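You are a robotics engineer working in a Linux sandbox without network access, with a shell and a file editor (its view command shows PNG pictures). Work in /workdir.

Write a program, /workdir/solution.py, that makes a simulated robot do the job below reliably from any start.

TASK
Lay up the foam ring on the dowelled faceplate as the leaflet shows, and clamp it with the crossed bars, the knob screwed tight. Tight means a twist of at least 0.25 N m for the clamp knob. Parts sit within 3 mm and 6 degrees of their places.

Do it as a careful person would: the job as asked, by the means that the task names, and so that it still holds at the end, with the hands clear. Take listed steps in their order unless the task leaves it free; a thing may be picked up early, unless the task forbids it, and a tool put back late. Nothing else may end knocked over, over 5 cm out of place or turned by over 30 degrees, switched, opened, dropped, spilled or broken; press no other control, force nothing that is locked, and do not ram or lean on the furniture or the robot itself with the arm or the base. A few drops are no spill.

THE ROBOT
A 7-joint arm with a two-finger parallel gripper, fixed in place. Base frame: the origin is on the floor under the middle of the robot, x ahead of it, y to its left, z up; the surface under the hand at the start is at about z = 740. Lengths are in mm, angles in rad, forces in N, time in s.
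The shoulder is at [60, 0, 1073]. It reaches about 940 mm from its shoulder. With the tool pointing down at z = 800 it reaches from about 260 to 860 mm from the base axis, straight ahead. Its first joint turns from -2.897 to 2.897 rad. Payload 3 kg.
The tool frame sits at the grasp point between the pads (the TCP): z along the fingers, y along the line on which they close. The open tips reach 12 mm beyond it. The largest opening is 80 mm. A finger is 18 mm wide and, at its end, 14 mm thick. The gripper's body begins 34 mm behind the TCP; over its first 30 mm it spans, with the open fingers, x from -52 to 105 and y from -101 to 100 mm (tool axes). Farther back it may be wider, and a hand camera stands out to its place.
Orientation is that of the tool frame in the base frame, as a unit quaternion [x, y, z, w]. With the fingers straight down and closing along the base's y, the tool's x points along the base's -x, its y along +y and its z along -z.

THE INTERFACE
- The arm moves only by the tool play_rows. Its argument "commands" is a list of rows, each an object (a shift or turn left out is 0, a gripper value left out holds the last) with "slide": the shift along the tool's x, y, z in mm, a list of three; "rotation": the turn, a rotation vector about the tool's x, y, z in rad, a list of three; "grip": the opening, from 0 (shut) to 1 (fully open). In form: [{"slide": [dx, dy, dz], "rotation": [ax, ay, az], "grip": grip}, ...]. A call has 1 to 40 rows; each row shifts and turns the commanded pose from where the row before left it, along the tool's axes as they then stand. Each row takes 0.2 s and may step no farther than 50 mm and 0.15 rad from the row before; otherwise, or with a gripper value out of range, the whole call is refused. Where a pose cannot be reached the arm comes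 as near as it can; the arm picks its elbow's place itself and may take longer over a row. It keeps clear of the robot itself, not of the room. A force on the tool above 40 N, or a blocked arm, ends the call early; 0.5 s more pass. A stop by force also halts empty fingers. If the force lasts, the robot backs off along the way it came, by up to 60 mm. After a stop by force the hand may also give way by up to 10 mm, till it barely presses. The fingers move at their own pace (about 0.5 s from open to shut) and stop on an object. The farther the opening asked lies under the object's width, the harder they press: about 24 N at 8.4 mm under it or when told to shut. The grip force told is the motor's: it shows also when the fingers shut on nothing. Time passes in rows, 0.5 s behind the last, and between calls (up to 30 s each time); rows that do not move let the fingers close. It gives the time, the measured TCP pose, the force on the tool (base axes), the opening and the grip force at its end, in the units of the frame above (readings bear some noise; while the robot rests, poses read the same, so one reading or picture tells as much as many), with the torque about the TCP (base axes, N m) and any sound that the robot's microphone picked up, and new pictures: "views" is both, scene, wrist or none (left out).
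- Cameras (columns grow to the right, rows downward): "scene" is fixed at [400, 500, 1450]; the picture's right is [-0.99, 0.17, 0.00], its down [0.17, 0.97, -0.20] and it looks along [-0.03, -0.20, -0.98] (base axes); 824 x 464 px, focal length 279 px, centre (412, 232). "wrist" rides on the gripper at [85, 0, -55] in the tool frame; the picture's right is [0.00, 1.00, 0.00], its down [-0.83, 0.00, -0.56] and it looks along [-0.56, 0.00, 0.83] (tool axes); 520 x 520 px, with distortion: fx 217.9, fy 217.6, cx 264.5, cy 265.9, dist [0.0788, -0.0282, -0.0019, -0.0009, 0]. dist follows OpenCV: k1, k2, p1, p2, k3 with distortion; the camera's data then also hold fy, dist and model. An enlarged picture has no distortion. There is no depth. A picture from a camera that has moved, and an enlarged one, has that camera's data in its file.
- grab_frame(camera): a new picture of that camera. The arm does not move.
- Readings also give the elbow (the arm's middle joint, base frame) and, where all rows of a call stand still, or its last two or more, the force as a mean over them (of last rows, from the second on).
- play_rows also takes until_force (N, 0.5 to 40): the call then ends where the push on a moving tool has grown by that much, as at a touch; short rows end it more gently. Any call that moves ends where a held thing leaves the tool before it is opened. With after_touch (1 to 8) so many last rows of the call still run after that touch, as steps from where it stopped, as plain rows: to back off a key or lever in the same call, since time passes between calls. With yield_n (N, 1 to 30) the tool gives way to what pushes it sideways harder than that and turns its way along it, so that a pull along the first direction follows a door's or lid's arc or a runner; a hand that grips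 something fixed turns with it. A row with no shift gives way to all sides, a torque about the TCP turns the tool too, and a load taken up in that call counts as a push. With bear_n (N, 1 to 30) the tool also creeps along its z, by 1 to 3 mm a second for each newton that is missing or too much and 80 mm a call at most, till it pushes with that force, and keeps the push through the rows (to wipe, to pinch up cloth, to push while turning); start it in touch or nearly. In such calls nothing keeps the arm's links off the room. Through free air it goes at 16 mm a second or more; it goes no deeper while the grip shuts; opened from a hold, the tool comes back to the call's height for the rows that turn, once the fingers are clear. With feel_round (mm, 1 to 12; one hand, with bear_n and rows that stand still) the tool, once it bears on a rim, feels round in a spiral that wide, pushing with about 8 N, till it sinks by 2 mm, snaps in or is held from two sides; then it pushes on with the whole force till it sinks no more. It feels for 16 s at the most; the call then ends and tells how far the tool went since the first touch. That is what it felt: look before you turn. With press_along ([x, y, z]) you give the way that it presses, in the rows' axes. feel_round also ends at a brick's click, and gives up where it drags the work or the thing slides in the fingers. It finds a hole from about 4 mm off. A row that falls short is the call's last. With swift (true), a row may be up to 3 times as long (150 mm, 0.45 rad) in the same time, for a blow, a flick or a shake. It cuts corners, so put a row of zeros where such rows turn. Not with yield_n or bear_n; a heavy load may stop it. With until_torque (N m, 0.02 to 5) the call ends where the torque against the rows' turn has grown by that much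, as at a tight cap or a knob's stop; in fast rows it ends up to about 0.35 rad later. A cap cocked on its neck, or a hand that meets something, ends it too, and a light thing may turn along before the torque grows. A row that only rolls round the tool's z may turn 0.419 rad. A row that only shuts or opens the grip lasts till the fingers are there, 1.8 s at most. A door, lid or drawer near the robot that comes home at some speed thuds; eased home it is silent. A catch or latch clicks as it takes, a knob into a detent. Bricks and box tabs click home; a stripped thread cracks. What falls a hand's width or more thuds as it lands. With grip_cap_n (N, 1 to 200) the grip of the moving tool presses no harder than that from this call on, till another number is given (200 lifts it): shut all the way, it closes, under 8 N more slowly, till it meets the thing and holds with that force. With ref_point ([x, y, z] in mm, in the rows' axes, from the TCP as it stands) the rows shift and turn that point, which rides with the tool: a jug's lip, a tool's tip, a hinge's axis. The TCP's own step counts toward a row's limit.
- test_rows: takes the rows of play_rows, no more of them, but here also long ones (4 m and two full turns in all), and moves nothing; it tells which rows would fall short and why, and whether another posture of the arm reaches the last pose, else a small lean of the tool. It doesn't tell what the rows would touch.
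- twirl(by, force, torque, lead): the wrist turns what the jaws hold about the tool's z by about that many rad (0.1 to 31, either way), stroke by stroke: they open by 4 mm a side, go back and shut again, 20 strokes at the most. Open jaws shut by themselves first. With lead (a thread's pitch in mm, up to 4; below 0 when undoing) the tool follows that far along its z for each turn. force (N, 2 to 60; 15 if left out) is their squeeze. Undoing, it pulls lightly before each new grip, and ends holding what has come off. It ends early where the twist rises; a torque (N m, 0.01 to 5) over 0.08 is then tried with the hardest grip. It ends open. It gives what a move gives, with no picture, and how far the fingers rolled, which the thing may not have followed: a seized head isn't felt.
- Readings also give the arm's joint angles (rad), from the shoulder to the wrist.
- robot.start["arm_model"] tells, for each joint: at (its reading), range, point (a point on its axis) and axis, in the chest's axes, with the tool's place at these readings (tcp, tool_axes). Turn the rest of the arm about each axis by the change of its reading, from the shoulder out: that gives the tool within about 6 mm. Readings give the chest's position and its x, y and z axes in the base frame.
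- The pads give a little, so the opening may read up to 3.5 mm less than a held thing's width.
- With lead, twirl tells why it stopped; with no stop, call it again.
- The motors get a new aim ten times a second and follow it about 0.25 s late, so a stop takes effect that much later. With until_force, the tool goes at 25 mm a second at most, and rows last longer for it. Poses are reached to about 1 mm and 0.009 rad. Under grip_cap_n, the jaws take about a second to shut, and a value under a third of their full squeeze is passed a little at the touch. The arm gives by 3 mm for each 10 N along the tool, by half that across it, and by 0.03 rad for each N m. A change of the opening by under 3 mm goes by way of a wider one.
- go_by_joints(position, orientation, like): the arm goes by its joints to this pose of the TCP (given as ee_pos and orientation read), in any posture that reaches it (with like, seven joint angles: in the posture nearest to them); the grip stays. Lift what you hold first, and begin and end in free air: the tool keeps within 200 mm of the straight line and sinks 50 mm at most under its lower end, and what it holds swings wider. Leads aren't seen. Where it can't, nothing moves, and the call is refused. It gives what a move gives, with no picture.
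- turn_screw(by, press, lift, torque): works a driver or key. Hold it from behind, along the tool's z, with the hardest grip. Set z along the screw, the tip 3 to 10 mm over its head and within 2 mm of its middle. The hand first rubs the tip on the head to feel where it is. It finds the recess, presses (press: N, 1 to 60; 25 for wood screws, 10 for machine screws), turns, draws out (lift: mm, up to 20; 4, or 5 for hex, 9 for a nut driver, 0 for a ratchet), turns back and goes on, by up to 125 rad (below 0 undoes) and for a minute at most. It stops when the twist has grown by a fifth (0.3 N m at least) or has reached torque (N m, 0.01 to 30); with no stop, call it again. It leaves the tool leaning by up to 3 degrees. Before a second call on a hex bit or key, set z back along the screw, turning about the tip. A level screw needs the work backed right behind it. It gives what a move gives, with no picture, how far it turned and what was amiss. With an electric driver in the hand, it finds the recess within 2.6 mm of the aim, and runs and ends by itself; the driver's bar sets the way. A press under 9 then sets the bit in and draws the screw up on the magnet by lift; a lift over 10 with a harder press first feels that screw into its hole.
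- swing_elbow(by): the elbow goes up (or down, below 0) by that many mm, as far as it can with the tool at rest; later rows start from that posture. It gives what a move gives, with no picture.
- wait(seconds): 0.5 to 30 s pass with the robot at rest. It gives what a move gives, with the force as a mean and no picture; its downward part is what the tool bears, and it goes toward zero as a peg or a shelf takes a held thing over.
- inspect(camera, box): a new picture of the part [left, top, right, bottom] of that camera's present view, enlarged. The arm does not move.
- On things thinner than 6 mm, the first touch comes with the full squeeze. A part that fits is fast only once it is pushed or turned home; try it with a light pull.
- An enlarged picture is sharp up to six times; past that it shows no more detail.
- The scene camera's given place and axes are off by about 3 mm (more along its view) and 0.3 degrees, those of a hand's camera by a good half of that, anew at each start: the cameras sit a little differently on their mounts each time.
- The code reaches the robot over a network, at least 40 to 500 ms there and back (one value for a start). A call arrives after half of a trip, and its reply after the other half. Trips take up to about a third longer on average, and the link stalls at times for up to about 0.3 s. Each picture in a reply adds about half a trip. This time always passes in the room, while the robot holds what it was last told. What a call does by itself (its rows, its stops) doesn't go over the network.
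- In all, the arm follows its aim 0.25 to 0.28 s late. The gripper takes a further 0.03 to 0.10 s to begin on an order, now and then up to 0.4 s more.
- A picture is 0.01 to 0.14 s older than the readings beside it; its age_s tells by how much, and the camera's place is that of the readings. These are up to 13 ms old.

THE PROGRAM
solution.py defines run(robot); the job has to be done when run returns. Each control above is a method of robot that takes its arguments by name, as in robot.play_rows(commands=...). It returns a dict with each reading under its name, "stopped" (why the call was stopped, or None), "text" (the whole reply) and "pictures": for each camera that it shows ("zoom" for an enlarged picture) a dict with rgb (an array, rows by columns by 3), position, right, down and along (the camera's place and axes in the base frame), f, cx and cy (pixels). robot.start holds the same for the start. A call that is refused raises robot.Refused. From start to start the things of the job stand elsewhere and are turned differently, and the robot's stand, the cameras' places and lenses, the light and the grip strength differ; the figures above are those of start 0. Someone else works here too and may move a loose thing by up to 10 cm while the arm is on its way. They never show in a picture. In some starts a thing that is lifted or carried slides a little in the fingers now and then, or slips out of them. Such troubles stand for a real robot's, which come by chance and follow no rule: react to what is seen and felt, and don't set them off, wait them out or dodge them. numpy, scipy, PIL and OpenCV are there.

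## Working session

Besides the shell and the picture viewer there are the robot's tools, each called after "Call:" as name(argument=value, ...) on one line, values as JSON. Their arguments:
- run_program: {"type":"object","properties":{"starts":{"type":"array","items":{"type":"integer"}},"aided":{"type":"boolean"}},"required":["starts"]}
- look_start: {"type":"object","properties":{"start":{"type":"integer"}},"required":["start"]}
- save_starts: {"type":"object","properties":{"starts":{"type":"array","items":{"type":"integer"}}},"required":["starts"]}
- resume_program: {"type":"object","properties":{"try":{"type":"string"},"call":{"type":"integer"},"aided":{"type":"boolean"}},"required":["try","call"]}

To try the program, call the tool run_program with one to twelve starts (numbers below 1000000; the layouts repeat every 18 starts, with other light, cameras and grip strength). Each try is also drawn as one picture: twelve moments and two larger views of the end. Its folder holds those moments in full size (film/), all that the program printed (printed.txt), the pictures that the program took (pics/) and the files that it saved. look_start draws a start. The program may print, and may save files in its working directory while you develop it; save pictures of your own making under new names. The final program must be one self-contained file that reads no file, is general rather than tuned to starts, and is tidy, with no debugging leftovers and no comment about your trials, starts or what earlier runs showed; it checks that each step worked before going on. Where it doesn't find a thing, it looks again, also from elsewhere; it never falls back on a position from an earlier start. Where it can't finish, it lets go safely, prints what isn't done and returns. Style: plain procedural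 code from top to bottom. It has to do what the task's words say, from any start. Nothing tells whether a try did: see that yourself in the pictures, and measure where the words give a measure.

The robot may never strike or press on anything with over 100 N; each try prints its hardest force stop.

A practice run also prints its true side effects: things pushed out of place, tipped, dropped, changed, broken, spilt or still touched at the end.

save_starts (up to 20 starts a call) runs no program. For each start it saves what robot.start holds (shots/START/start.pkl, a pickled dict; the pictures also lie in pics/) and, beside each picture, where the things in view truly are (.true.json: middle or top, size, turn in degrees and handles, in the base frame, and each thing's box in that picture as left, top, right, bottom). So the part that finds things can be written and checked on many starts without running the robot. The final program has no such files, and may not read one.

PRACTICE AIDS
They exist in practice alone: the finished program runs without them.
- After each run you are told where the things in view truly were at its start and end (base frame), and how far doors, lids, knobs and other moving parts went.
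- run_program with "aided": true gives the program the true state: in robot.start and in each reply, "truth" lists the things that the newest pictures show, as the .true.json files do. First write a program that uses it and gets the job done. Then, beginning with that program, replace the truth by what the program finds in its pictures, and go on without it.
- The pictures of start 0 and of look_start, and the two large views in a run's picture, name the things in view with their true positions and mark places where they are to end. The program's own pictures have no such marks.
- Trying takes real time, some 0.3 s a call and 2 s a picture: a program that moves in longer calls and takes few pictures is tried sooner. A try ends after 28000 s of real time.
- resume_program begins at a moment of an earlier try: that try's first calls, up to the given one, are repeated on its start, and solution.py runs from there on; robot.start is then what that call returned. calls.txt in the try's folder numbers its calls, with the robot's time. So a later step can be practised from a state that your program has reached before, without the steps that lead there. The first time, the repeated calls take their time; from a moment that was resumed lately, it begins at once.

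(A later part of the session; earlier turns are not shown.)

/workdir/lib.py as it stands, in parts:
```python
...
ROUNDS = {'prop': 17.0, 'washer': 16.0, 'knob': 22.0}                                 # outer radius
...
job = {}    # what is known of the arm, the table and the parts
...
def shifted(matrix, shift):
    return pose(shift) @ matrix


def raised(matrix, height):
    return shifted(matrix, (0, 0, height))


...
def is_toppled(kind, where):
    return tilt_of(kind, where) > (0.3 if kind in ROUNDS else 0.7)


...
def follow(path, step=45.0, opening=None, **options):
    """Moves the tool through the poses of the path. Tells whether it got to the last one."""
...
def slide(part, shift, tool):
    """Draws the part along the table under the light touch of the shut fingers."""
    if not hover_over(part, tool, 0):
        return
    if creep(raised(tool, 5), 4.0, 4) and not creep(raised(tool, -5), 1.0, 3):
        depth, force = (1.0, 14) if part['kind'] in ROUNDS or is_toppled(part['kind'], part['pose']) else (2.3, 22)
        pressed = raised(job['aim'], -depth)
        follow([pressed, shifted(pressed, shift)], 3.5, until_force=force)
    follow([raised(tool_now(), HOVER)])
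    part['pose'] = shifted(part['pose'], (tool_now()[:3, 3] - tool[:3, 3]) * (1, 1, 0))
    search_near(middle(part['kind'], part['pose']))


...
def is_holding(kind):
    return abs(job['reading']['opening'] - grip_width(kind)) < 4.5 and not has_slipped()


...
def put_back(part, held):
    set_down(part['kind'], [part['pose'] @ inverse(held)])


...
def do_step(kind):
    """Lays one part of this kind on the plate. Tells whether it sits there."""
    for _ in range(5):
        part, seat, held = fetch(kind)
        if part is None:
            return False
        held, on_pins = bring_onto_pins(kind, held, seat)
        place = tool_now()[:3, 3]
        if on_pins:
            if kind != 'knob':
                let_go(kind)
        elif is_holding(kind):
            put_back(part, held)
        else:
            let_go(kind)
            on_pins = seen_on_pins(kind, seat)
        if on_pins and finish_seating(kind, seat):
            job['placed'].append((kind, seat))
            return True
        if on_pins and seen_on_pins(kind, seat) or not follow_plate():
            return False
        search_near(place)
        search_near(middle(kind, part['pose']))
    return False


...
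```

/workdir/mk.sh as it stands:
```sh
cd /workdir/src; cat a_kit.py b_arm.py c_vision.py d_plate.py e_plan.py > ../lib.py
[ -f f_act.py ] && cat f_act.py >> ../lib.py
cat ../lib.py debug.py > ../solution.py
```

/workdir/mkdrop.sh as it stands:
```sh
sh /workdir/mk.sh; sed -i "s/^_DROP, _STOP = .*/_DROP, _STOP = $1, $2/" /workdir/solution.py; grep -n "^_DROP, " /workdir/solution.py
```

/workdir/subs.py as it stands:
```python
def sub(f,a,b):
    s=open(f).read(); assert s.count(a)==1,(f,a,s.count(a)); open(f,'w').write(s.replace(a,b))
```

Call:
run_program(starts=[14,0,4,12])

```text
start 14: the program ran to its end; ended at 156 s after 62 calls; force stops 0; side effects: none; picture: runs/060_start14/film.png
truly, at the start (base frame, mm): green foam segment middle [332.0, 441.0, 752.0], turned 8.0 degrees; green foam segment middle [635.0, 586.0, 752.0], turned 14.0 degrees; green foam segment middle [372.0, -192.0, 752.0], turned 172.0 degrees; green foam segment middle [523.0, 77.0, 752.0], turned -179.0 degrees; cream foam segment middle [349.0, 541.0, 752.0], turned 2.0 degrees; cream foam segment middle [442.0, 790.0, 752.0], turned 11.0 degrees; cream foam segment middle [346.0, 71.0, 752.0], turned -167.0 degrees; cream foam segment middle [535.0, -10.0, 752.0], turned 179.0 degrees; pink foam segment middle [346.0, 625.0, 752.0], turned 4.0 degrees; pink foam segment middle [545.0, 476.0, 752.0], turned -9.0 degrees; pink foam segment middle [357.0, -31.0, 752.0], turned -172.0 degrees; pink foam segment middle [598.0, -104.0, 752.0], turned 169.0 degrees; centre prop middle [674.0, 1.0, 777.0], turned 117.0 degrees; plain clamp bar middle [474.0, 694.0, 750.0], turned -1.0 degrees; blue clamp bar middle [598.0, -241.0, 750.0], turned -148.0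 degrees; thick washer middle [602.0, 201.0, 745.0], turned -126.0 degrees
truly, at the end (base frame, mm): green foam segment middle [332.0, 441.0, 752.0], turned 8.0 degrees; green foam segment middle [635.0, 586.0, 752.0], turned 14.0 degrees; green foam segment middle [372.0, -192.0, 752.0], turned 172.0 degrees; cream foam segment middle [349.0, 541.0, 752.0], turned 2.0 degrees; cream foam segment middle [392.0, 791.0, 752.0], turned 8.0 degrees; cream foam segment middle [346.0, 71.0, 752.0], turned -167.0 degrees; pink foam segment middle [346.0, 625.0, 752.0], turned 4.0 degrees; pink foam segment middle [545.0, 476.0, 752.0], turned -9.0 degrees; pink foam segment middle [357.0, -31.0, 752.0], turned -172.0 degrees; plain clamp bar middle [474.0, 694.0, 750.0], turned -1.0 degrees; clamp knob middle [589.0, 355.0, 754.0], turned -175.0 degrees; dowelled faceplate middle [420.0, 260.0, 812.0], turned -90.0 degrees
Not done: prop, green, green, green, green, cream, cream, cream, cream, pink, pink, pink, pink, plain, blue, washer, knob
cpu 11 views 20 placed 0

start 0: the program ran to its end; ended at 260 s after 89 calls; force stops 0; side effects: none; picture: runs/060_start0/film.png
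truly, at the start (base frame, mm): green foam segment middle [352.0, 443.0, 752.0], turned 0.0 degrees; green foam segment middle [553.0, 540.0, 752.0], turned -1.0 degrees; green foam segment middle [310.0, -194.0, 752.0], turned 85.0 degrees; green foam segment middle [538.0, 75.0, 752.0], turned -179.0 degrees; cream foam segment middle [350.0, 530.0, 752.0], turned 2.0 degrees; cream foam segment middle [559.0, 643.0, 752.0], turned -13.0 degrees; cream foam segment middle [361.0, 90.0, 752.0], turned 179.0 degrees; cream foam segment middle [535.0, -10.0, 752.0], turned 179.0 degrees; pink foam segment middle [367.0, 639.0, 752.0], turned -17.0 degrees; pink foam segment middle [530.0, 436.0, 752.0], turned 3.0 degrees; pink foam segment middle [369.0, -9.0, 752.0], turned 176.0 degrees; pink foam segment middle [449.0, -88.0, 752.0], turned 178.0 degrees; centre prop middle [673.0, 355.0, 777.0], turned -169.0 degrees; plain clamp bar middle [414.0, 787.0, 750.0], turned -176.0 degrees; blue clamp bar middle [573.0, -245.0, 750.0], turned -82.0 degrees; thick washer middle [584.0, 148.0, 745.0], turned -115.0 degrees
truly, at the end (base frame, mm): green foam segment middle [352.0, 443.0, 752.0], turned 0.0 degrees; green foam segment middle [553.0, 540.0, 752.0], turned -1.0 degrees; green foam segment middle [310.0, -194.0, 752.0], turned 85.0 degrees; green foam segment middle [538.0, 75.0, 752.0], turned -179.0 degrees; cream foam segment middle [350.0, 530.0, 752.0], turned 2.0 degrees; cream foam segment middle [559.0, 643.0, 752.0], turned -13.0 degrees; cream foam segment middle [361.0, 90.0, 752.0], turned 179.0 degrees; cream foam segment middle [535.0, -10.0, 752.0], turned 179.0 degrees; pink foam segment middle [367.0, 639.0, 752.0], turned -17.0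 degrees; pink foam segment middle [530.0, 436.0, 752.0], turned 3.0 degrees; pink foam segment middle [369.0, -9.0, 752.0], turned 176.0 degrees; pink foam segment middle [449.0, -88.0, 752.0], turned 178.0 degrees; centre prop middle [673.0, 355.0, 777.0], turned -169.0 degrees; plain clamp bar middle [451.0, 749.0, 750.0], turned -174.0 degrees; blue clamp bar middle [573.0, -245.0, 750.0], turned -82.0 degrees; thick washer middle [584.0, 148.0, 745.0], turned -115.0 degrees
Not done: prop, green, green, green, green, cream, cream, cream, cream, pink, pink, pink, pink, plain, blue, washer, knob
cpu 15 views 25 placed 0

start 4: the program ran to its end; ended at 212 s after 80 calls; force stops 0; side effects: none; picture: runs/060_start4/film.png
truly, at the start (base frame, mm): green foam segment middle [399.0, 451.0, 752.0], turned -3.0 degrees; green foam segment middle [650.0, 545.0, 752.0], turned 13.0 degrees; green foam segment middle [400.0, -94.0, 752.0], turned -179.0 degrees; green foam segment middle [590.0, 42.0, 752.0], turned 178.0 degrees; cream foam segment middle [417.0, 538.0, 752.0], turned 0.0 degrees; cream foam segment middle [656.0, 651.0, 752.0], turned -4.0 degrees; cream foam segment middle [392.0, 83.0, 752.0], turned 178.0 degrees; cream foam segment middle [589.0, -41.0, 752.0], turned 178.0 degrees; pink foam segment middle [455.0, 636.0, 752.0], turned 5.0 degrees; pink foam segment middle [585.0, 433.0, 752.0], turned 3.0 degrees; pink foam segment middle [415.0, -13.0, 752.0], turned -177.0 degrees; pink foam segment middle [595.0, -172.0, 752.0], turned -95.0 degrees; centre prop middle [661.0, 237.0, 777.0], turned -92.0 degrees; plain clamp bar middle [421.0, 726.0, 750.0], turned -166.0 degrees; blue clamp bar middle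 [425.0, -240.0, 750.0], turned 75.0 degrees; thick washer middle [712.0, 93.0, 745.0], turned -18.0 degrees
truly, at the end (base frame, mm): green foam segment middle [399.0, 451.0, 752.0], turned -3.0 degrees; green foam segment middle [650.0, 545.0, 752.0], turned 13.0 degrees; green foam segment middle [400.0, -94.0, 752.0], turned -179.0 degrees; green foam segment middle [590.0, 42.0, 752.0], turned 178.0 degrees; cream foam segment middle [417.0, 538.0, 752.0], turned 0.0 degrees; cream foam segment middle [639.0, 641.0, 752.0], turned -12.0 degrees; cream foam segment middle [392.0, 83.0, 752.0], turned 178.0 degrees; cream foam segment middle [589.0, -41.0, 752.0], turned 178.0 degrees; pink foam segment middle [455.0, 636.0, 752.0], turned 5.0 degrees; pink foam segment middle [585.0, 433.0, 752.0], turned 3.0 degrees; pink foam segment middle [415.0, -13.0, 752.0], turned -177.0 degrees; pink foam segment middle [595.0, -172.0, 752.0], turned -95.0 degrees; centre prop middle [661.0, 237.0, 777.0], turned -92.0 degrees; plain clamp bar middle [421.0, 726.0, 750.0], turned -166.0 degrees; blue clamp bar middle [425.0, -240.0, 750.0], turned 75.0 degrees; thick washer middle [712.0, 93.0, 745.0], turned -18.0 degrees
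Not done: prop, green, green, green, green, cream, cream, cream, cream, pink, pink, pink, pink, plain, blue, washer, knob
cpu 14 views 23 placed 0

start 12: the program ran to its end; ended at 223 s after 79 calls; force stops 0; side effects: none; picture: runs/060_start12/film.png
truly, at the start (base frame, mm): green foam segment middle [488.0, -336.0, 752.0], turned -91.0 degrees; green foam segment middle [580.0, -532.0, 752.0], turned -88.0 degrees; green foam segment middle [-47.0, -354.0, 752.0], turned 90.0 degrees; green foam segment middle [136.0, -522.0, 752.0], turned 88.0 degrees; cream foam segment middle [593.0, -353.0, 752.0], turned -96.0 degrees; cream foam segment middle [662.0, -535.0, 752.0], turned -92.0 degrees; cream foam segment middle [129.0, -321.0, 752.0], turned 92.0 degrees; cream foam segment middle [40.0, -535.0, 752.0], turned 89.0 degrees; pink foam segment middle [825.0, -405.0, 752.0], turned -86.0 degrees; pink foam segment middle [496.0, -535.0, 752.0], turned -92.0 degrees; pink foam segment middle [41.0, -345.0, 752.0], turned 91.0 degrees; pink foam segment middle [-51.0, -576.0, 752.0], turned -77.0 degrees; centre prop middle [413.0, -650.0, 777.0], turned 174.0 degrees; plain clamp bar middle [743.0, -471.0, 750.0], turned -88.0 degrees; blue clamp bar middle [-200.0, -404.0, 750.0], turned -164.0 degrees; thick washer middle [397.0, -583.0, 745.0], turned 106.0 degrees
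truly, at the end (base frame, mm): green foam segment middle [488.0, -336.0, 752.0], turned -91.0 degrees; green foam segment middle [580.0, -532.0, 752.0], turned -88.0 degrees; green foam segment middle [-47.0, -354.0, 752.0], turned 90.0 degrees; green foam segment middle [136.0, -522.0, 752.0], turned 88.0 degrees; cream foam segment middle [593.0, -353.0, 752.0], turned -96.0 degrees; cream foam segment middle [662.0, -535.0, 752.0], turned -92.0 degrees; cream foam segment middle [129.0, -321.0, 752.0], turned 92.0 degrees; cream foam segment middle [40.0, -535.0, 752.0], turned 89.0 degrees; pink foam segment middle [799.0, -304.0, 752.0], turned -92.0 degrees; pink foam segment middle [496.0, -535.0, 752.0], turned -92.0 degrees; pink foam segment middle [41.0, -345.0, 752.0], turned 91.0 degrees; pink foam segment middle [-51.0, -576.0, 752.0], turned -77.0 degrees; centre prop middle [413.0, -650.0, 777.0], turned 174.0 degrees; plain clamp bar middle [743.0, -471.0, 750.0], turned -88.0 degrees; blue clamp bar middle [-200.0, -404.0, 750.0], turned -164.0 degrees; thick washer middle [397.0, -583.0, 745.0], turned 106.0 degrees
Not done: prop, green, green, green, green, cream, cream, cream, cream, pink, pink, pink, pink, plain, blue, washer, knob
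cpu 13 views 23 placed 0
```

```bash
cd /workdir; for s in 14 0 4 12; do echo == $s; grep -E "RESULT|slide |SHORT|GONE|HEARD" runs/060_start$s/log.txt | cut -c1-150; done
```

```text
== 14
  24   53.1 slide cream [ 6.04 12.63  0.  ] lean 0.80
  24   53.1 RESULT out cream 878.8007206921419 832.2221277018145
  30   65.8 RESULT force True [-1.5, 0.0, 4.5] None
  34   75.2 slide cream [30.66 25.69 -0.5 ] lean 0.60
  34   75.2 RESULT out cream 914.5323942405582 867.559136923432
  39   92.1 RESULT force True [-0.1, 0.6, 4.9] None
  43  101.0 slide cream [23.   19.26  0.  ] lean 0.80
  43  101.0 RESULT out cream 914.2674745127896 867.1231364706226
  48  116.8 RESULT force True [0.1, -0.2, 4.1] None
  52  125.7 slide cream [22.84 19.45  0.  ] lean 0.80
  52  125.7 RESULT out cream 915.9610131901325 868.8915705000339
  57  145.5 RESULT force True [-0.1, 0.1, 0.9] None
  61  154.0 slide cream [-92.39 -38.27   0.  ] lean 0.60
  61  154.0 RESULT in cream 859.8204367680522 815.8868499454582 [-80.25 -24.75   0.  ]
  61  154.0 RESULT pickable
== 0
  34   83.3 slide plain [15.21 36.99  0.  ] lean 0.80
  34   83.3 RESULT out plain 862.5448029634252 812.2186484687344
  39  101.7 RESULT force True [-2.0, -1.0, 3.9] None
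  43  111.4 slide plain [39.34  7.23  0.  ] lean 0.40
  43  111.4 RESULT out plain 880.2189110491075 827.4454808388483
  48  129.0 RESULT force True [-1.8, -1.0, 5.5] None
  52  138.7 slide plain [39.34  7.22  0.  ] lean 0.40
  52  138.7 RESULT out plain 903.2638944340083 847.5063373961308
  57  156.5 RESULT force True [-2.7, -1.2, 6.8] None
  61  166.1 slide plain [39.32  7.34  0.  ] lean 0.60
  61  166.1 RESULT out plain 917.5976167930421 860.7534663582692
  66  187.0 RESULT force True [0.5, 0.0, -0.4] None
  70  196.3 slide plain [-38.27 -92.39   0.  ] lean 0.60
  70  196.3 RESULT in plain 909.7512956969334 852.5165091162686 [-2.72 -7.46  0.  ]
  75  217.8 RESULT force True [0.2, -0.6, 0.1] None
  79  227.1 slide plain [  -0. -100.    0.] lean 0.80
  79  227.1 RESULT in plain 909.3453950011171 852.1331257318337 [ 0.14 -0.54  0.  ]
  84  248.6 RESULT force True [1.8, 1.8, 6.0] None
  88  258.1 slide plain [-70.71 -70.71   0.  ] lean 0.80
  88  258.1 RESULT in plain 844.2321891806859 785.8666536204623 [-50.45 -46.75   0.  ]
  88  258.1 RESULT pickable
== 4
  21   42.5 RESULT out cream 884.9658080509113 838.037361645692
  30   68.0 RESULT force True [-0.8, -1.6, 3.7] None
  34   77.1 slide cream [36.48 16.41  0.  ] lean 0.60
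  34   77.1 RESULT out cream 919.2440027162523 871.7141050485752
  39   92.5 RESULT force True [0.5, -1.1, 3.1] None
  43  101.4 slide cream [18.13  8.45  0.  ] lean 0.80
  43  101.4 RESULT out cream 919.6553606857073 872.062384060025
  48  117.1 RESULT force True [-1.0, -1.2, 3.9] None
  52  126.0 slide cream [18.1  8.5  0. ] lean 0.80
  52  126.0 RESULT out cream 928.0971545423353 880.855329851547
  57  146.7 RESULT force True [0.1, -0.2, 0.0] None
  61  155.6 slide cream [-92.39 -38.27   0.  ] lean 0.60
  61  155.6 RESULT in cream 916.9087960487869 871.3003007165743 [-13.54  -2.62   0.  ]
  66  174.4 RESULT force True [-0.9, -1.5, 0.4] None
  70  183.5 slide cream [-64.67 -26.79   0.  ] lean 0.60
  70  183.5 RESULT in cream 899.0367574421695 854.3605296915271 [-20.7   -5.22   0.  ]
  75  200.6 RESULT force True [0.4, 0.7, 1.7] None
  79  209.6 slide cream [-31.82 -31.82   0.  ] lean 0.40
  79  209.6 RESULT in cream 865.2664188909707 821.5488802777553 [-25.74 -22.25   0.  ]
  79  209.6 RESULT pickable
== 12
  27   64.6 RESULT force True [-0.7, -0.1, 3.4] None
  31   74.1 slide pink [17.73 -9.26  0.  ] lean 0.80
  31   74.1 RESULT out pink 867.259189351199 824.091037558918
  36   92.1 RESULT force True [-0.6, 2.2, 4.7] None
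  40  101.6 slide pink [ 21.05 -34.01   0.  ] lean 0.40
  40  101.6 RESULT out pink 899.0178045048767 855.2814046708207
  45  119.2 RESULT force True [-0.3, 1.6, 2.6] None
  49  128.6 slide pink [ 21.1  -33.98   0.  ] lean 0.80
  49  128.6 RESULT out pink 922.8757426352727 879.8748829190671
  54  144.2 RESULT force True [0.3, 0.7, 2.5] None
  58  153.8 slide pink [  6.87 -12.2    0.  ] lean 0.80
  58  153.8 RESULT out pink 923.5449466561848 880.4744664598252
  64  177.7 RESULT force True [0.1, 1.1, -0.8] None
  68  186.9 slide pink [-53.58 129.34   0.  ] lean 0.60
  68  186.9 RESULT in pink 892.7719668608268 853.3541413750391 [-13.08  40.     0.  ]
  74  211.4 RESULT force True [0.2, 0.7, 3.5] None
  78  220.6 slide pink [-53.58 129.34   0.  ] lean 0.80
  78  220.6 RESULT in pink 800.3896567948824 763.8520424123009 [-47.66 115.8    0.  ]
  78  220.6 RESULT pickable
```

```bash
cd /workdir; python3 - <<'E'
from subs import sub
sub('src/f_act.py','''        depth, force = (1.0, 14) if part['kind'] in ROUNDS or is_toppled(part['kind'], part['pose']) else (2.3, 22)
        pressed = raised(job['aim'], -depth)
        follow([pressed, shifted(pressed, shift)], 3.5, until_force=force)
''','''        pressed = raised(job['aim'], -1.5)
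        follow([pressed, shifted(pressed, shift)], 3.5, until_force=14)
'''.replace('1.5','1.0'))
sub('src/f_act.py','''        elif is_holding(kind):
            put_back(part, held)
        else:
''','''        elif is_holding(kind):
            print('Did not go on and is put back:', kind)
            put_back(part, held)
        else:
            print('Slipped out of the fingers:', kind)
''')
E
sh mk.sh; cp lib.py solution.py; python3 lint.py; sh mkdrop.sh "[]" 99
```

```text
unused []
1885 lines
1972:_DROP, _STOP = [], 99
```

Call:
run_program(starts=[162,163,164,165,166,167,168,169,170,171,172,173])

```text
start 162: the program ran to its end; ended at 788 s after 420 calls; force stops 0; side effects: none; picture: runs/061_start162/film.png
truly, at the start (base frame, mm): green foam segment middle [352.0, 443.0, 752.0], turned 0.0 degrees; green foam segment middle [553.0, 540.0, 752.0], turned -1.0 degrees; green foam segment middle [310.0, -194.0, 752.0], turned 85.0 degrees; green foam segment middle [538.0, 75.0, 752.0], turned -179.0 degrees; cream foam segment middle [350.0, 530.0, 752.0], turned 2.0 degrees; cream foam segment middle [559.0, 643.0, 752.0], turned -13.0 degrees; cream foam segment middle [361.0, 90.0, 752.0], turned 179.0 degrees; cream foam segment middle [535.0, -10.0, 752.0], turned 179.0 degrees; pink foam segment middle [367.0, 639.0, 752.0], turned -17.0 degrees; pink foam segment middle [530.0, 436.0, 752.0], turned 3.0 degrees; pink foam segment middle [369.0, -9.0, 752.0], turned 176.0 degrees; pink foam segment middle [449.0, -88.0, 752.0], turned 178.0 degrees; centre prop middle [673.0, 355.0, 777.0], turned -169.0 degrees; plain clamp bar middle [414.0, 787.0, 750.0], turned -176.0 degrees; blue clamp bar middle [573.0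, -245.0, 750.0], turned -82.0 degrees; thick washer middle [584.0, 148.0, 745.0], turned -115.0 degrees
truly, at the end (base frame, mm): green foam segment middle [366.0, 206.0, 774.0], turned 135.0 degrees; green foam segment middle [475.0, 205.0, 774.0], turned -135.0 degrees; green foam segment middle [475.0, 315.0, 774.0], turned -45.0 degrees; green foam segment middle [366.0, 314.0, 774.0], turned 45.0 degrees; cream foam segment middle [421.0, 185.0, 799.0], turned 180.0 degrees; cream foam segment middle [345.0, 260.0, 799.0], turned 90.0 degrees; cream foam segment middle [420.0, 335.0, 799.0], turned 0.0 degrees; cream foam segment middle [496.0, 260.0, 799.0], turned -90.0 degrees; pink foam segment middle [471.0, 312.0, 824.0], turned -45.0 degrees; pink foam segment middle [368.0, 208.0, 824.0], turned 135.0 degrees; pink foam segment middle [368.0, 312.0, 824.0], turned 45.0 degrees; pink foam segment middle [471.0, 208.0, 824.0], turned -135.0 degrees; plain clamp bar middle [420.0, 260.0, 847.0], turned 90.0 degrees; blue clamp bar middle [420.0, 260.0, 847.0], turned 180.0 degrees; thick washer middle [420.0, 259.0, 862.0], turned -161.0 degrees; clamp knob middle [420.0, 260.0, 881.0], turned -44.0 degrees
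The ring is laid up and clamped tight.
cpu 15 views 84 placed 17

start 163: the program ran to its end; ended at 926 s after 441 calls; force stops 0; side effects: none; picture: runs/061_start163/film.png
truly, at the start (base frame, mm): green foam segment middle [172.0, 521.0, 752.0], turned 57.0 degrees; green foam segment middle [265.0, 745.0, 752.0], turned 41.0 degrees; green foam segment middle [573.0, 154.0, 752.0], turned -138.0 degrees; green foam segment middle [581.0, 401.0, 752.0], turned -136.0 degrees; cream foam segment middle [120.0, 608.0, 752.0], turned 44.0 degrees; cream foam segment middle [148.0, 790.0, 752.0], turned -112.0 degrees; cream foam segment middle [445.0, 279.0, 752.0], turned -144.0 degrees; cream foam segment middle [684.0, 342.0, 752.0], turned 74.0 degrees; pink foam segment middle [27.0, 639.0, 752.0], turned 50.0 degrees; pink foam segment middle [323.0, 658.0, 752.0], turned 48.0 degrees; pink foam segment middle [495.0, 198.0, 752.0], turned -135.0 degrees; pink foam segment middle [797.0, 113.0, 752.0], turned 43.0 degrees; centre prop middle [494.0, 632.0, 777.0], turned 64.0 degrees; plain clamp bar middle [-75.0, 762.0, 750.0], turned -71.0 degrees; blue clamp bar middle [682.0, 152.0, 750.0], turned 45.0 degrees; thick washer middle [449.0, 581.0, 745.0], turned -96.0 degrees
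truly, at the end (base frame, mm): green foam segment middle [283.0, 446.0, 774.0], turned 90.0 degrees; green foam segment middle [360.0, 369.0, 774.0], turned 180.0 degrees; green foam segment middle [439.0, 446.0, 774.0], turned -90.0 degrees; green foam segment middle [360.0, 523.0, 774.0], turned 0.0 degrees; cream foam segment middle [414.0, 392.0, 799.0], turned -135.0 degrees; cream foam segment middle [307.0, 393.0, 799.0], turned 135.0 degrees; cream foam segment middle [413.0, 499.0, 799.0], turned -45.0 degrees; cream foam segment middle [308.0, 499.0, 799.0], turned 45.0 degrees; pink foam segment middle [287.0, 445.0, 824.0], turned 90.0 degrees; pink foam segment middle [361.0, 519.0, 824.0], turned 0.0 degrees; pink foam segment middle [433.0, 445.0, 824.0], turned -90.0 degrees; pink foam segment middle [360.0, 373.0, 824.0], turned -180.0 degrees; centre prop middle [360.0, 445.0, 799.0], turned 154.0 degrees; plain clamp bar middle [361.0, 445.0, 847.0], turned -45.0 degrees; blue clamp bar middle [360.0, 446.0, 847.0], turned 45.0 degrees; thick washer middle [361.0, 445.0, 862.0], turned 129.0 degrees
Slipped out of the fingers: green
Slipped out of the fingers: blue
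The ring is laid up and clamped tight.
cpu 35 views 95 placed 17

start 164: the program ran to its end; ended at 801 s after 409 calls; force stops 0; side effects: none; picture: runs/061_start164/film.png
truly, at the start (base frame, mm): green foam segment middle [598.0, 43.0, 752.0], turned -47.0 degrees; green foam segment middle [800.0, -58.0, 752.0], turned -46.0 degrees; green foam segment middle [235.0, -383.0, 752.0], turned 134.0 degrees; green foam segment middle [454.0, -353.0, 752.0], turned 134.0 degrees; cream foam segment middle [655.0, 124.0, 752.0], turned -44.0 degrees; cream foam segment middle [846.0, 30.0, 752.0], turned 140.0 degrees; cream foam segment middle [340.0, -221.0, 752.0], turned 132.0 degrees; cream foam segment middle [397.0, -418.0, 752.0], turned 135.0 degrees; pink foam segment middle [884.0, 257.0, 752.0], turned 140.0 degrees; pink foam segment middle [729.0, -125.0, 752.0], turned -47.0 degrees; pink foam segment middle [277.0, -288.0, 752.0], turned 136.0 degrees; pink foam segment middle [341.0, -620.0, 752.0], turned 19.0 degrees; centre prop middle [671.0, -286.0, 777.0], turned -141.0 degrees; plain clamp bar middle [842.0, 139.0, 750.0], turned -44.0 degrees; blue clamp bar middle [111.0, -474.0, 750.0], turned 95.0 degrees; thick washer middle [486.0, -531.0, 745.0], turned 17.0 degrees
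truly, at the end (base frame, mm): green foam segment middle [439.0, -148.0, 774.0], turned 90.0 degrees; green foam segment middle [517.0, -71.0, 774.0], turned 0.0 degrees; green foam segment middle [517.0, -225.0, 774.0], turned 180.0 degrees; green foam segment middle [593.0, -148.0, 774.0], turned -90.0 degrees; cream foam segment middle [569.0, -95.0, 799.0], turned -46.0 degrees; cream foam segment middle [463.0, -95.0, 799.0], turned 45.0 degrees; cream foam segment middle [569.0, -201.0, 799.0], turned -135.0 degrees; cream foam segment middle [463.0, -201.0, 799.0], turned 135.0 degrees; pink foam segment middle [589.0, -148.0, 824.0], turned -90.0 degrees; pink foam segment middle [516.0, -75.0, 824.0], turned 0.0 degrees; pink foam segment middle [516.0, -221.0, 824.0], turned -180.0 degrees; pink foam segment middle [443.0, -148.0, 824.0], turned 90.0 degrees; centre prop middle [515.0, -148.0, 799.0], turned -95.0 degrees; plain clamp bar middle [517.0, -148.0, 847.0], turned -135.0 degrees; blue clamp bar middle [516.0, -149.0, 847.0], turned -45.0 degrees; thick washer middle [517.0, -148.0, 862.0], turned 58.0 degrees
The ring is laid up and clamped tight.
cpu 15 views 85 placed 17

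start 165: the program ran to its end; ended at 949 s after 442 calls; force stops 0; side effects: none; picture: runs/061_start165/film.png
truly, at the start (base frame, mm): green foam segment middle [295.0, 503.0, 752.0], turned -2.0 degrees; green foam segment middle [480.0, 577.0, 752.0], turned 1.0 degrees; green foam segment middle [393.0, -212.0, 752.0], turned 155.0 degrees; green foam segment middle [519.0, 126.0, 752.0], turned 178.0 degrees; cream foam segment middle [292.0, 618.0, 752.0], turned -19.0 degrees; cream foam segment middle [485.0, 662.0, 752.0], turned -2.0 degrees; cream foam segment middle [315.0, 136.0, 752.0], turned -174.0 degrees; cream foam segment middle [525.0, 35.0, 752.0], turned 0.0 degrees; pink foam segment middle [343.0, 819.0, 752.0], turned 2.0 degrees; pink foam segment middle [496.0, 487.0, 752.0], turned -5.0 degrees; pink foam segment middle [308.0, 17.0, 752.0], turned 158.0 degrees; pink foam segment middle [537.0, -50.0, 752.0], turned -174.0 degrees; centre prop middle [605.0, 492.0, 777.0], turned -3.0 degrees; plain clamp bar middle [473.0, 727.0, 750.0], turned -1.0 degrees; blue clamp bar middle [336.0, -113.0, 750.0], turned 0.0 degrees; thick washer middle [575.0, 381.0, 745.0], turned -171.0 degrees
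truly, at the end (base frame, mm): green foam segment middle [424.0, 255.0, 774.0], turned -135.0 degrees; green foam segment middle [316.0, 364.0, 774.0], turned 45.0 degrees; green foam segment middle [424.0, 364.0, 774.0], turned -45.0 degrees; green foam segment middle [315.0, 255.0, 774.0], turned 135.0 degrees; cream foam segment middle [370.0, 385.0, 799.0], turned 0.0 degrees; cream foam segment middle [295.0, 310.0, 799.0], turned 90.0 degrees; cream foam segment middle [445.0, 310.0, 799.0], turned -90.0 degrees; cream foam segment middle [370.0, 235.0, 799.0], turned -180.0 degrees; pink foam segment middle [319.0, 362.0, 824.0], turned 45.0 degrees; pink foam segment middle [318.0, 258.0, 824.0], turned 135.0 degrees; pink foam segment middle [422.0, 258.0, 824.0], turned -135.0 degrees; pink foam segment middle [421.0, 361.0, 824.0], turned -45.0 degrees; centre prop middle [370.0, 311.0, 799.0], turned 86.0 degrees; plain clamp bar middle [370.0, 309.0, 847.0], turned -90.0 degrees; blue clamp bar middle [370.0, 309.0, 847.0], turned 0.0 degrees; thick washer middle [371.0, 309.0, 862.0], turned -81.0 degrees
Did not go on and is put back: cream
The ring is laid up and clamped tight.
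cpu 23 views 87 placed 17

start 166: the program ran to its end; ended at 828 s after 417 calls; force stops 0; side effects: none; picture: runs/061_start166/film.png
truly, at the start (base frame, mm): green foam segment middle [399.0, 451.0, 752.0], turned -3.0 degrees; green foam segment middle [650.0, 545.0, 752.0], turned 13.0 degrees; green foam segment middle [400.0, -94.0, 752.0], turned -179.0 degrees; green foam segment middle [590.0, 42.0, 752.0], turned 178.0 degrees; cream foam segment middle [417.0, 538.0, 752.0], turned 0.0 degrees; cream foam segment middle [656.0, 651.0, 752.0], turned -4.0 degrees; cream foam segment middle [392.0, 83.0, 752.0], turned 178.0 degrees; cream foam segment middle [589.0, -41.0, 752.0], turned 178.0 degrees; pink foam segment middle [455.0, 636.0, 752.0], turned 5.0 degrees; pink foam segment middle [585.0, 433.0, 752.0], turned 3.0 degrees; pink foam segment middle [415.0, -13.0, 752.0], turned -177.0 degrees; pink foam segment middle [595.0, -172.0, 752.0], turned -95.0 degrees; centre prop middle [661.0, 237.0, 777.0], turned -92.0 degrees; plain clamp bar middle [421.0, 726.0, 750.0], turned -166.0 degrees; blue clamp bar middle [425.0, -240.0, 750.0], turned 75.0 degrees; thick washer middle [712.0, 93.0, 745.0], turned -18.0 degrees
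truly, at the end (base frame, mm): green foam segment middle [416.0, 205.0, 774.0], turned 135.0 degrees; green foam segment middle [416.0, 314.0, 774.0], turned 45.0 degrees; green foam segment middle [524.0, 205.0, 774.0], turned -135.0 degrees; green foam segment middle [525.0, 315.0, 774.0], turned -45.0 degrees; cream foam segment middle [470.0, 335.0, 799.0], turned -1.0 degrees; cream foam segment middle [546.0, 260.0, 799.0], turned -90.0 degrees; cream foam segment middle [395.0, 260.0, 799.0], turned 90.0 degrees; cream foam segment middle [470.0, 185.0, 799.0], turned 179.0 degrees; pink foam segment middle [418.0, 312.0, 824.0], turned 45.0 degrees; pink foam segment middle [418.0, 208.0, 824.0], turned 135.0 degrees; pink foam segment middle [521.0, 208.0, 824.0], turned -135.0 degrees; pink foam segment middle [522.0, 312.0, 824.0], turned -45.0 degrees; centre prop middle [470.0, 260.0, 799.0], turned -46.0 degrees; plain clamp bar middle [469.0, 259.0, 847.0], turned 90.0 degrees; blue clamp bar middle [469.0, 260.0, 847.0], turned 0.0 degrees; thick washer middle [470.0, 260.0, 862.0], turned 72.0 degrees
The ring is laid up and clamped tight.
cpu 14 views 84 placed 17

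start 167: the program ran to its end; ended at 858 s after 437 calls; force stops 0; side effects: none; picture: runs/061_start167/film.png
truly, at the start (base frame, mm): green foam segment middle [413.0, 376.0, 752.0], turned 0.0 degrees; green foam segment middle [594.0, 497.0, 752.0], turned 0.0 degrees; green foam segment middle [479.0, -168.0, 752.0], turned 15.0 degrees; green foam segment middle [591.0, 24.0, 752.0], turned 180.0 degrees; cream foam segment middle [402.0, 491.0, 752.0], turned -174.0 degrees; cream foam segment middle [653.0, 588.0, 752.0], turned 6.0 degrees; cream foam segment middle [395.0, 29.0, 752.0], turned 179.0 degrees; cream foam segment middle [588.0, -65.0, 752.0], turned 177.0 degrees; pink foam segment middle [460.0, 727.0, 752.0], turned -161.0 degrees; pink foam segment middle [582.0, 401.0, 752.0], turned -3.0 degrees; pink foam segment middle [415.0, -59.0, 752.0], turned 175.0 degrees; pink foam segment middle [755.0, -73.0, 752.0], turned 17.0 degrees; centre prop middle [703.0, 213.0, 777.0], turned 162.0 degrees; plain clamp bar middle [419.0, 633.0, 750.0], turned 4.0 degrees; blue clamp bar middle [528.0, -285.0, 750.0], turned 163.0 degrees; thick washer middle [711.0, 105.0, 745.0], turned -112.0 degrees
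truly, at the end (base frame, mm): green foam segment middle [415.0, 264.0, 774.0], turned 45.0 degrees; green foam segment middle [524.0, 156.0, 774.0], turned -135.0 degrees; green foam segment middle [416.0, 156.0, 774.0], turned 135.0 degrees; green foam segment middle [524.0, 264.0, 774.0], turned -45.0 degrees; cream foam segment middle [470.0, 285.0, 799.0], turned 0.0 degrees; cream foam segment middle [394.0, 210.0, 799.0], turned 90.0 degrees; cream foam segment middle [545.0, 210.0, 799.0], turned -90.0 degrees; cream foam segment middle [470.0, 134.0, 799.0], turned 180.0 degrees; pink foam segment middle [418.0, 261.0, 824.0], turned 45.0 degrees; pink foam segment middle [522.0, 262.0, 824.0], turned -45.0 degrees; pink foam segment middle [522.0, 158.0, 824.0], turned -135.0 degrees; pink foam segment middle [418.0, 158.0, 824.0], turned 135.0 degrees; centre prop middle [470.0, 210.0, 799.0], turned -111.0 degrees; plain clamp bar middle [471.0, 210.0, 847.0], turned 90.0 degrees; blue clamp bar middle [471.0, 210.0, 847.0], turned -180.0 degrees; thick washer middle [470.0, 210.0, 862.0], turned -55.0 degrees
Slipped out of the fingers: green
Did not go on and is put back: knob
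The ring is laid up and clamped tight.
cpu 25 views 94 placed 17

start 168: the program ran to its end; ended at 1064 s after 516 calls; force stops 0; side effects: none; picture: runs/061_start168/film.png
truly, at the start (base frame, mm): green foam segment middle [525.0, 28.0, 752.0], turned -54.0 degrees; green foam segment middle [889.0, 152.0, 752.0], turned 162.0 degrees; green foam segment middle [200.0, -440.0, 752.0], turned -41.0 degrees; green foam segment middle [409.0, -384.0, 752.0], turned 133.0 degrees; cream foam segment middle [587.0, 92.0, 752.0], turned -43.0 degrees; cream foam segment middle [693.0, -22.0, 752.0], turned -138.0 degrees; cream foam segment middle [248.0, -217.0, 752.0], turned 150.0 degrees; cream foam segment middle [322.0, -424.0, 752.0], turned 143.0 degrees; pink foam segment middle [647.0, 148.0, 752.0], turned -45.0 degrees; pink foam segment middle [730.0, -131.0, 752.0], turned -150.0 degrees; pink foam segment middle [95.0, -304.0, 752.0], turned 41.0 degrees; pink foam segment middle [422.0, -581.0, 752.0], turned 54.0 degrees; centre prop middle [542.0, -306.0, 777.0], turned 137.0 degrees; plain clamp bar middle [771.0, 130.0, 750.0], turned -43.0 degrees; blue clamp bar middle [73.0, -511.0, 750.0], turned 169.0 degrees; thick washer middle [619.0, -242.0, 745.0], turned -20.0 degrees
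truly, at the end (base frame, mm): green foam segment middle [369.0, -148.0, 774.0], turned 90.0 degrees; green foam segment middle [446.0, -71.0, 774.0], turned 0.0 degrees; green foam segment middle [445.0, -225.0, 774.0], turned 179.0 degrees; green foam segment middle [523.0, -148.0, 774.0], turned -90.0 degrees; cream foam segment middle [499.0, -95.0, 799.0], turned -45.0 degrees; cream foam segment middle [392.0, -201.0, 799.0], turned 135.0 degrees; cream foam segment middle [499.0, -201.0, 799.0], turned -135.0 degrees; cream foam segment middle [392.0, -96.0, 799.0], turned 44.0 degrees; pink foam segment middle [372.0, -148.0, 824.0], turned 90.0 degrees; pink foam segment middle [445.0, -222.0, 824.0], turned 180.0 degrees; pink foam segment middle [446.0, -76.0, 824.0], turned 0.0 degrees; pink foam segment middle [519.0, -148.0, 824.0], turned -90.0 degrees; centre prop middle [446.0, -148.0, 799.0], turned 90.0 degrees; plain clamp bar middle [445.0, -149.0, 847.0], turned -135.0 degrees; blue clamp bar middle [445.0, -148.0, 847.0], turned -45.0 degrees; thick washer middle [446.0, -148.0, 862.0], turned -156.0 degrees
Slipped out of the fingers: prop
Slipped out of the fingers: cream
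Slipped out of the fingers: blue
The ring is laid up and clamped tight.
cpu 39 views 110 placed 17

start 169: the program ran to its end; ended at 858 s after 422 calls; force stops 0; side effects: none; picture: runs/061_start169/film.png
truly, at the start (base frame, mm): green foam segment middle [326.0, 443.0, 752.0], turned 3.0 degrees; green foam segment middle [592.0, 545.0, 752.0], turned -16.0 degrees; green foam segment middle [363.0, -106.0, 752.0], turned 174.0 degrees; green foam segment middle [536.0, 78.0, 752.0], turned 173.0 degrees; cream foam segment middle [343.0, 530.0, 752.0], turned -1.0 degrees; cream foam segment middle [533.0, 694.0, 752.0], turned -10.0 degrees; cream foam segment middle [329.0, 77.0, 752.0], turned 180.0 degrees; cream foam segment middle [553.0, -12.0, 752.0], turned -177.0 degrees; pink foam segment middle [335.0, 643.0, 752.0], turned -30.0 degrees; pink foam segment middle [519.0, 440.0, 752.0], turned -7.0 degrees; pink foam segment middle [310.0, -9.0, 752.0], turned 2.0 degrees; pink foam segment middle [560.0, -134.0, 752.0], turned -160.0 degrees; centre prop middle [578.0, 233.0, 777.0], turned 5.0 degrees; plain clamp bar middle [360.0, 793.0, 750.0], turned -174.0 degrees; blue clamp bar middle [400.0, -248.0, 750.0], turned -10.0 degrees; thick washer middle [575.0, 299.0, 745.0], turned 86.0 degrees
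truly, at the end (base frame, mm): green foam segment middle [366.0, 205.0, 774.0], turned 135.0 degrees; green foam segment middle [366.0, 315.0, 774.0], turned 45.0 degrees; green foam segment middle [475.0, 314.0, 774.0], turned -45.0 degrees; green foam segment middle [474.0, 205.0, 774.0], turned -135.0 degrees; cream foam segment middle [346.0, 260.0, 799.0], turned 90.0 degrees; cream foam segment middle [420.0, 185.0, 799.0], turned -180.0 degrees; cream foam segment middle [495.0, 260.0, 799.0], turned -90.0 degrees; cream foam segment middle [420.0, 335.0, 799.0], turned 0.0 degrees; pink foam segment middle [472.0, 311.0, 824.0], turned -45.0 degrees; pink foam segment middle [368.0, 312.0, 824.0], turned 45.0 degrees; pink foam segment middle [369.0, 209.0, 824.0], turned 135.0 degrees; pink foam segment middle [471.0, 208.0, 824.0], turned -135.0 degrees; centre prop middle [420.0, 260.0, 799.0], turned 52.0 degrees; plain clamp bar middle [420.0, 260.0, 847.0], turned 90.0 degrees; blue clamp bar middle [421.0, 259.0, 847.0], turned 0.0 degrees; thick washer middle [420.0, 259.0, 862.0], turned -48.0 degrees
The ring is laid up and clamped tight.
cpu 21 views 86 placed 17

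start 170: the program ran to its end; ended at 1004 s after 448 calls; force stops 0; side effects: none; picture: runs/061_start170/film.png
truly, at the start (base frame, mm): green foam segment middle [366.0, 483.0, 752.0], turned -3.0 degrees; green foam segment middle [560.0, 585.0, 752.0], turned 4.0 degrees; green foam segment middle [312.0, -139.0, 752.0], turned 114.0 degrees; green foam segment middle [514.0, 126.0, 752.0], turned 175.0 degrees; cream foam segment middle [350.0, 580.0, 752.0], turned 2.0 degrees; cream foam segment middle [570.0, 680.0, 752.0], turned 2.0 degrees; cream foam segment middle [325.0, 126.0, 752.0], turned -177.0 degrees; cream foam segment middle [553.0, 31.0, 752.0], turned -177.0 degrees; pink foam segment middle [346.0, 668.0, 752.0], turned -3.0 degrees; pink foam segment middle [551.0, 486.0, 752.0], turned 4.0 degrees; pink foam segment middle [325.0, 17.0, 752.0], turned -170.0 degrees; pink foam segment middle [581.0, -60.0, 752.0], turned -172.0 degrees; centre prop middle [590.0, 333.0, 777.0], turned -64.0 degrees; plain clamp bar middle [454.0, 788.0, 750.0], turned -13.0 degrees; blue clamp bar middle [460.0, -213.0, 750.0], turned -64.0 degrees; thick washer middle [640.0, 128.0, 745.0], turned 84.0 degrees
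truly, at the end (base frame, mm): green foam segment middle [366.0, 256.0, 774.0], turned 135.0 degrees; green foam segment middle [365.0, 365.0, 774.0], turned 45.0 degrees; green foam segment middle [475.0, 255.0, 774.0], turned -135.0 degrees; green foam segment middle [474.0, 365.0, 774.0], turned -45.0 degrees; cream foam segment middle [420.0, 385.0, 799.0], turned 0.0 degrees; cream foam segment middle [495.0, 310.0, 799.0], turned -90.0 degrees; cream foam segment middle [345.0, 310.0, 799.0], turned 90.0 degrees; cream foam segment middle [420.0, 234.0, 799.0], turned -180.0 degrees; pink foam segment middle [369.0, 258.0, 824.0], turned 135.0 degrees; pink foam segment middle [368.0, 361.0, 824.0], turned 45.0 degrees; pink foam segment middle [472.0, 258.0, 824.0], turned -135.0 degrees; pink foam segment middle [472.0, 362.0, 824.0], turned -45.0 degrees; centre prop middle [420.0, 310.0, 799.0], turned -19.0 degrees; plain clamp bar middle [420.0, 311.0, 847.0], turned -90.0 degrees; blue clamp bar middle [420.0, 311.0, 847.0], turned 180.0 degrees; thick washer middle [421.0, 310.0, 862.0], turned 174.0 degrees
The ring is laid up and clamped tight.
cpu 17 views 90 placed 17

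start 171: the program ran to its end; ended at 976 s after 499 calls; force stops 0; side effects: none; picture: runs/061_start171/film.png
truly, at the start (base frame, mm): green foam segment middle [327.0, 391.0, 752.0], turned 53.0 degrees; green foam segment middle [391.0, 578.0, 752.0], turned 43.0 degrees; green foam segment middle [736.0, -31.0, 752.0], turned -145.0 degrees; green foam segment middle [718.0, 251.0, 752.0], turned -136.0 degrees; cream foam segment middle [252.0, 468.0, 752.0], turned 51.0 degrees; cream foam segment middle [375.0, 685.0, 752.0], turned -132.0 degrees; cream foam segment middle [584.0, 139.0, 752.0], turned -136.0 degrees; cream foam segment middle [793.0, 189.0, 752.0], turned -128.0 degrees; pink foam segment middle [92.0, 666.0, 752.0], turned -165.0 degrees; pink foam segment middle [463.0, 518.0, 752.0], turned 57.0 degrees; pink foam segment middle [657.0, 75.0, 752.0], turned -132.0 degrees; pink foam segment middle [870.0, 107.0, 752.0], turned -115.0 degrees; centre prop middle [636.0, 472.0, 777.0], turned -124.0 degrees; plain clamp bar middle [221.0, 636.0, 750.0], turned 42.0 degrees; blue clamp bar middle [920.0, -38.0, 750.0], turned 73.0 degrees; thick washer middle [553.0, 583.0, 745.0], turned 36.0 degrees
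truly, at the end (base frame, mm): green foam segment middle [425.0, 304.0, 774.0], turned 90.0 degrees; green foam segment middle [579.0, 304.0, 774.0], turned -90.0 degrees; green foam segment middle [502.0, 227.0, 774.0], turned -180.0 degrees; green foam segment middle [501.0, 381.0, 774.0], turned 0.0 degrees; cream foam segment middle [449.0, 251.0, 799.0], turned 136.0 degrees; cream foam segment middle [449.0, 357.0, 799.0], turned 44.0 degrees; cream foam segment middle [555.0, 251.0, 799.0], turned -135.0 degrees; cream foam segment middle [555.0, 358.0, 799.0], turned -45.0 degrees; pink foam segment middle [502.0, 377.0, 824.0], turned 0.0 degrees; pink foam segment middle [429.0, 304.0, 824.0], turned 90.0 degrees; pink foam segment middle [502.0, 231.0, 824.0], turned 180.0 degrees; pink foam segment middle [575.0, 304.0, 824.0], turned -90.0 degrees; centre prop middle [502.0, 304.0, 799.0], turned -33.0 degrees; plain clamp bar middle [502.0, 303.0, 847.0], turned 135.0 degrees; blue clamp bar middle [502.0, 303.0, 847.0], turned 45.0 degrees; thick washer middle [501.0, 304.0, 862.0], turned 83.0 degrees
Slipped out of the fingers: pink
Slipped out of the fingers: plain
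The ring is laid up and clamped tight.
cpu 65 views 106 placed 17

start 172: the program ran to its end; ended at 1011 s after 454 calls; force stops 0; side effects: none; picture: runs/061_start172/film.png
truly, at the start (base frame, mm): green foam segment middle [248.0, 460.0, 752.0], turned 47.0 degrees; green foam segment middle [320.0, 648.0, 752.0], turned 43.0 degrees; green foam segment middle [654.0, 53.0, 752.0], turned -124.0 degrees; green foam segment middle [671.0, 348.0, 752.0], turned 52.0 degrees; cream foam segment middle [158.0, 532.0, 752.0], turned 41.0 degrees; cream foam segment middle [266.0, 714.0, 752.0], turned 43.0 degrees; cream foam segment middle [547.0, 222.0, 752.0], turned -135.0 degrees; cream foam segment middle [742.0, 269.0, 752.0], turned -131.0 degrees; pink foam segment middle [21.0, 606.0, 752.0], turned -49.0 degrees; pink foam segment middle [370.0, 576.0, 752.0], turned 49.0 degrees; pink foam segment middle [571.0, 136.0, 752.0], turned -134.0 degrees; pink foam segment middle [746.0, -45.0, 752.0], turned 62.0 degrees; centre prop middle [413.0, 723.0, 777.0], turned 83.0 degrees; plain clamp bar middle [92.0, 740.0, 750.0], turned 95.0 degrees; blue clamp bar middle [880.0, 138.0, 750.0], turned -5.0 degrees; thick washer middle [534.0, 561.0, 745.0], turned 37.0 degrees
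truly, at the end (base frame, mm): green foam segment middle [354.0, 375.0, 774.0], turned 90.0 degrees; green foam segment middle [509.0, 375.0, 774.0], turned -90.0 degrees; green foam segment middle [432.0, 298.0, 774.0], turned -180.0 degrees; green foam segment middle [431.0, 452.0, 774.0], turned 0.0 degrees; cream foam segment middle [378.0, 321.0, 799.0], turned 135.0 degrees; cream foam segment middle [379.0, 427.0, 799.0], turned 45.0 degrees; cream foam segment middle [484.0, 427.0, 799.0], turned -45.0 degrees; cream foam segment middle [484.0, 322.0, 799.0], turned -135.0 degrees; pink foam segment middle [432.0, 301.0, 824.0], turned 180.0 degrees; pink foam segment middle [358.0, 375.0, 824.0], turned 90.0 degrees; pink foam segment middle [504.0, 375.0, 824.0], turned -90.0 degrees; pink foam segment middle [432.0, 448.0, 824.0], turned 0.0 degrees; centre prop middle [432.0, 375.0, 799.0], turned 171.0 degrees; plain clamp bar middle [431.0, 375.0, 847.0], turned 135.0 degrees; blue clamp bar middle [431.0, 375.0, 847.0], turned -135.0 degrees; thick washer middle [432.0, 374.0, 862.0], turned 70.0 degrees
Slipped out of the fingers: cream
Slipped out of the fingers: pink
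The ring is laid up and clamped tight.
cpu 40 views 98 placed 17

start 173: the program ran to its end; ended at 951 s after 500 calls; force stops 0; side effects: none; picture: runs/061_start173/film.png
truly, at the start (base frame, mm): green foam segment middle [561.0, 49.0, 752.0], turned -48.0 degrees; green foam segment middle [754.0, -2.0, 752.0], turned -47.0 degrees; green foam segment middle [181.0, -314.0, 752.0], turned 136.0 degrees; green foam segment middle [458.0, -333.0, 752.0], turned 135.0 degrees; cream foam segment middle [636.0, 128.0, 752.0], turned -42.0 degrees; cream foam segment middle [845.0, 40.0, 752.0], turned -51.0 degrees; cream foam segment middle [317.0, -199.0, 752.0], turned 141.0 degrees; cream foam segment middle [371.0, -385.0, 752.0], turned 134.0 degrees; pink foam segment middle [679.0, 210.0, 752.0], turned -40.0 degrees; pink foam segment middle [699.0, -82.0, 752.0], turned -46.0 degrees; pink foam segment middle [247.0, -259.0, 752.0], turned 138.0 degrees; pink foam segment middle [309.0, -435.0, 752.0], turned 138.0 degrees; centre prop middle [627.0, -197.0, 777.0], turned -17.0 degrees; plain clamp bar middle [892.0, 156.0, 750.0], turned 107.0 degrees; blue clamp bar middle [135.0, -476.0, 750.0], turned 24.0 degrees; thick washer middle [554.0, -318.0, 745.0], turned -137.0 degrees
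truly, at the end (base frame, mm): green foam segment middle [404.0, -113.0, 774.0], turned 90.0 degrees; green foam segment middle [481.0, -36.0, 774.0], turned 0.0 degrees; green foam segment middle [481.0, -189.0, 774.0], turned -180.0 degrees; green foam segment middle [558.0, -112.0, 774.0], turned -90.0 degrees; cream foam segment middle [428.0, -166.0, 799.0], turned 135.0 degrees; cream foam segment middle [534.0, -166.0, 799.0], turned -135.0 degrees; cream foam segment middle [428.0, -60.0, 799.0], turned 45.0 degrees; cream foam segment middle [534.0, -60.0, 799.0], turned -45.0 degrees; pink foam segment middle [481.0, -40.0, 824.0], turned 0.0 degrees; pink foam segment middle [408.0, -113.0, 824.0], turned 90.0 degrees; pink foam segment middle [481.0, -186.0, 824.0], turned -180.0 degrees; pink foam segment middle [554.0, -113.0, 824.0], turned -90.0 degrees; centre prop middle [480.0, -113.0, 799.0], turned -17.0 degrees; plain clamp bar middle [481.0, -113.0, 847.0], turned 45.0 degrees; blue clamp bar middle [481.0, -112.0, 847.0], turned -45.0 degrees; thick washer middle [481.0, -112.0, 862.0], turned -93.0 degrees
Did not go on and is put back: knob
The ring is laid up and clamped tight.
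cpu 25 views 98 placed 17
```

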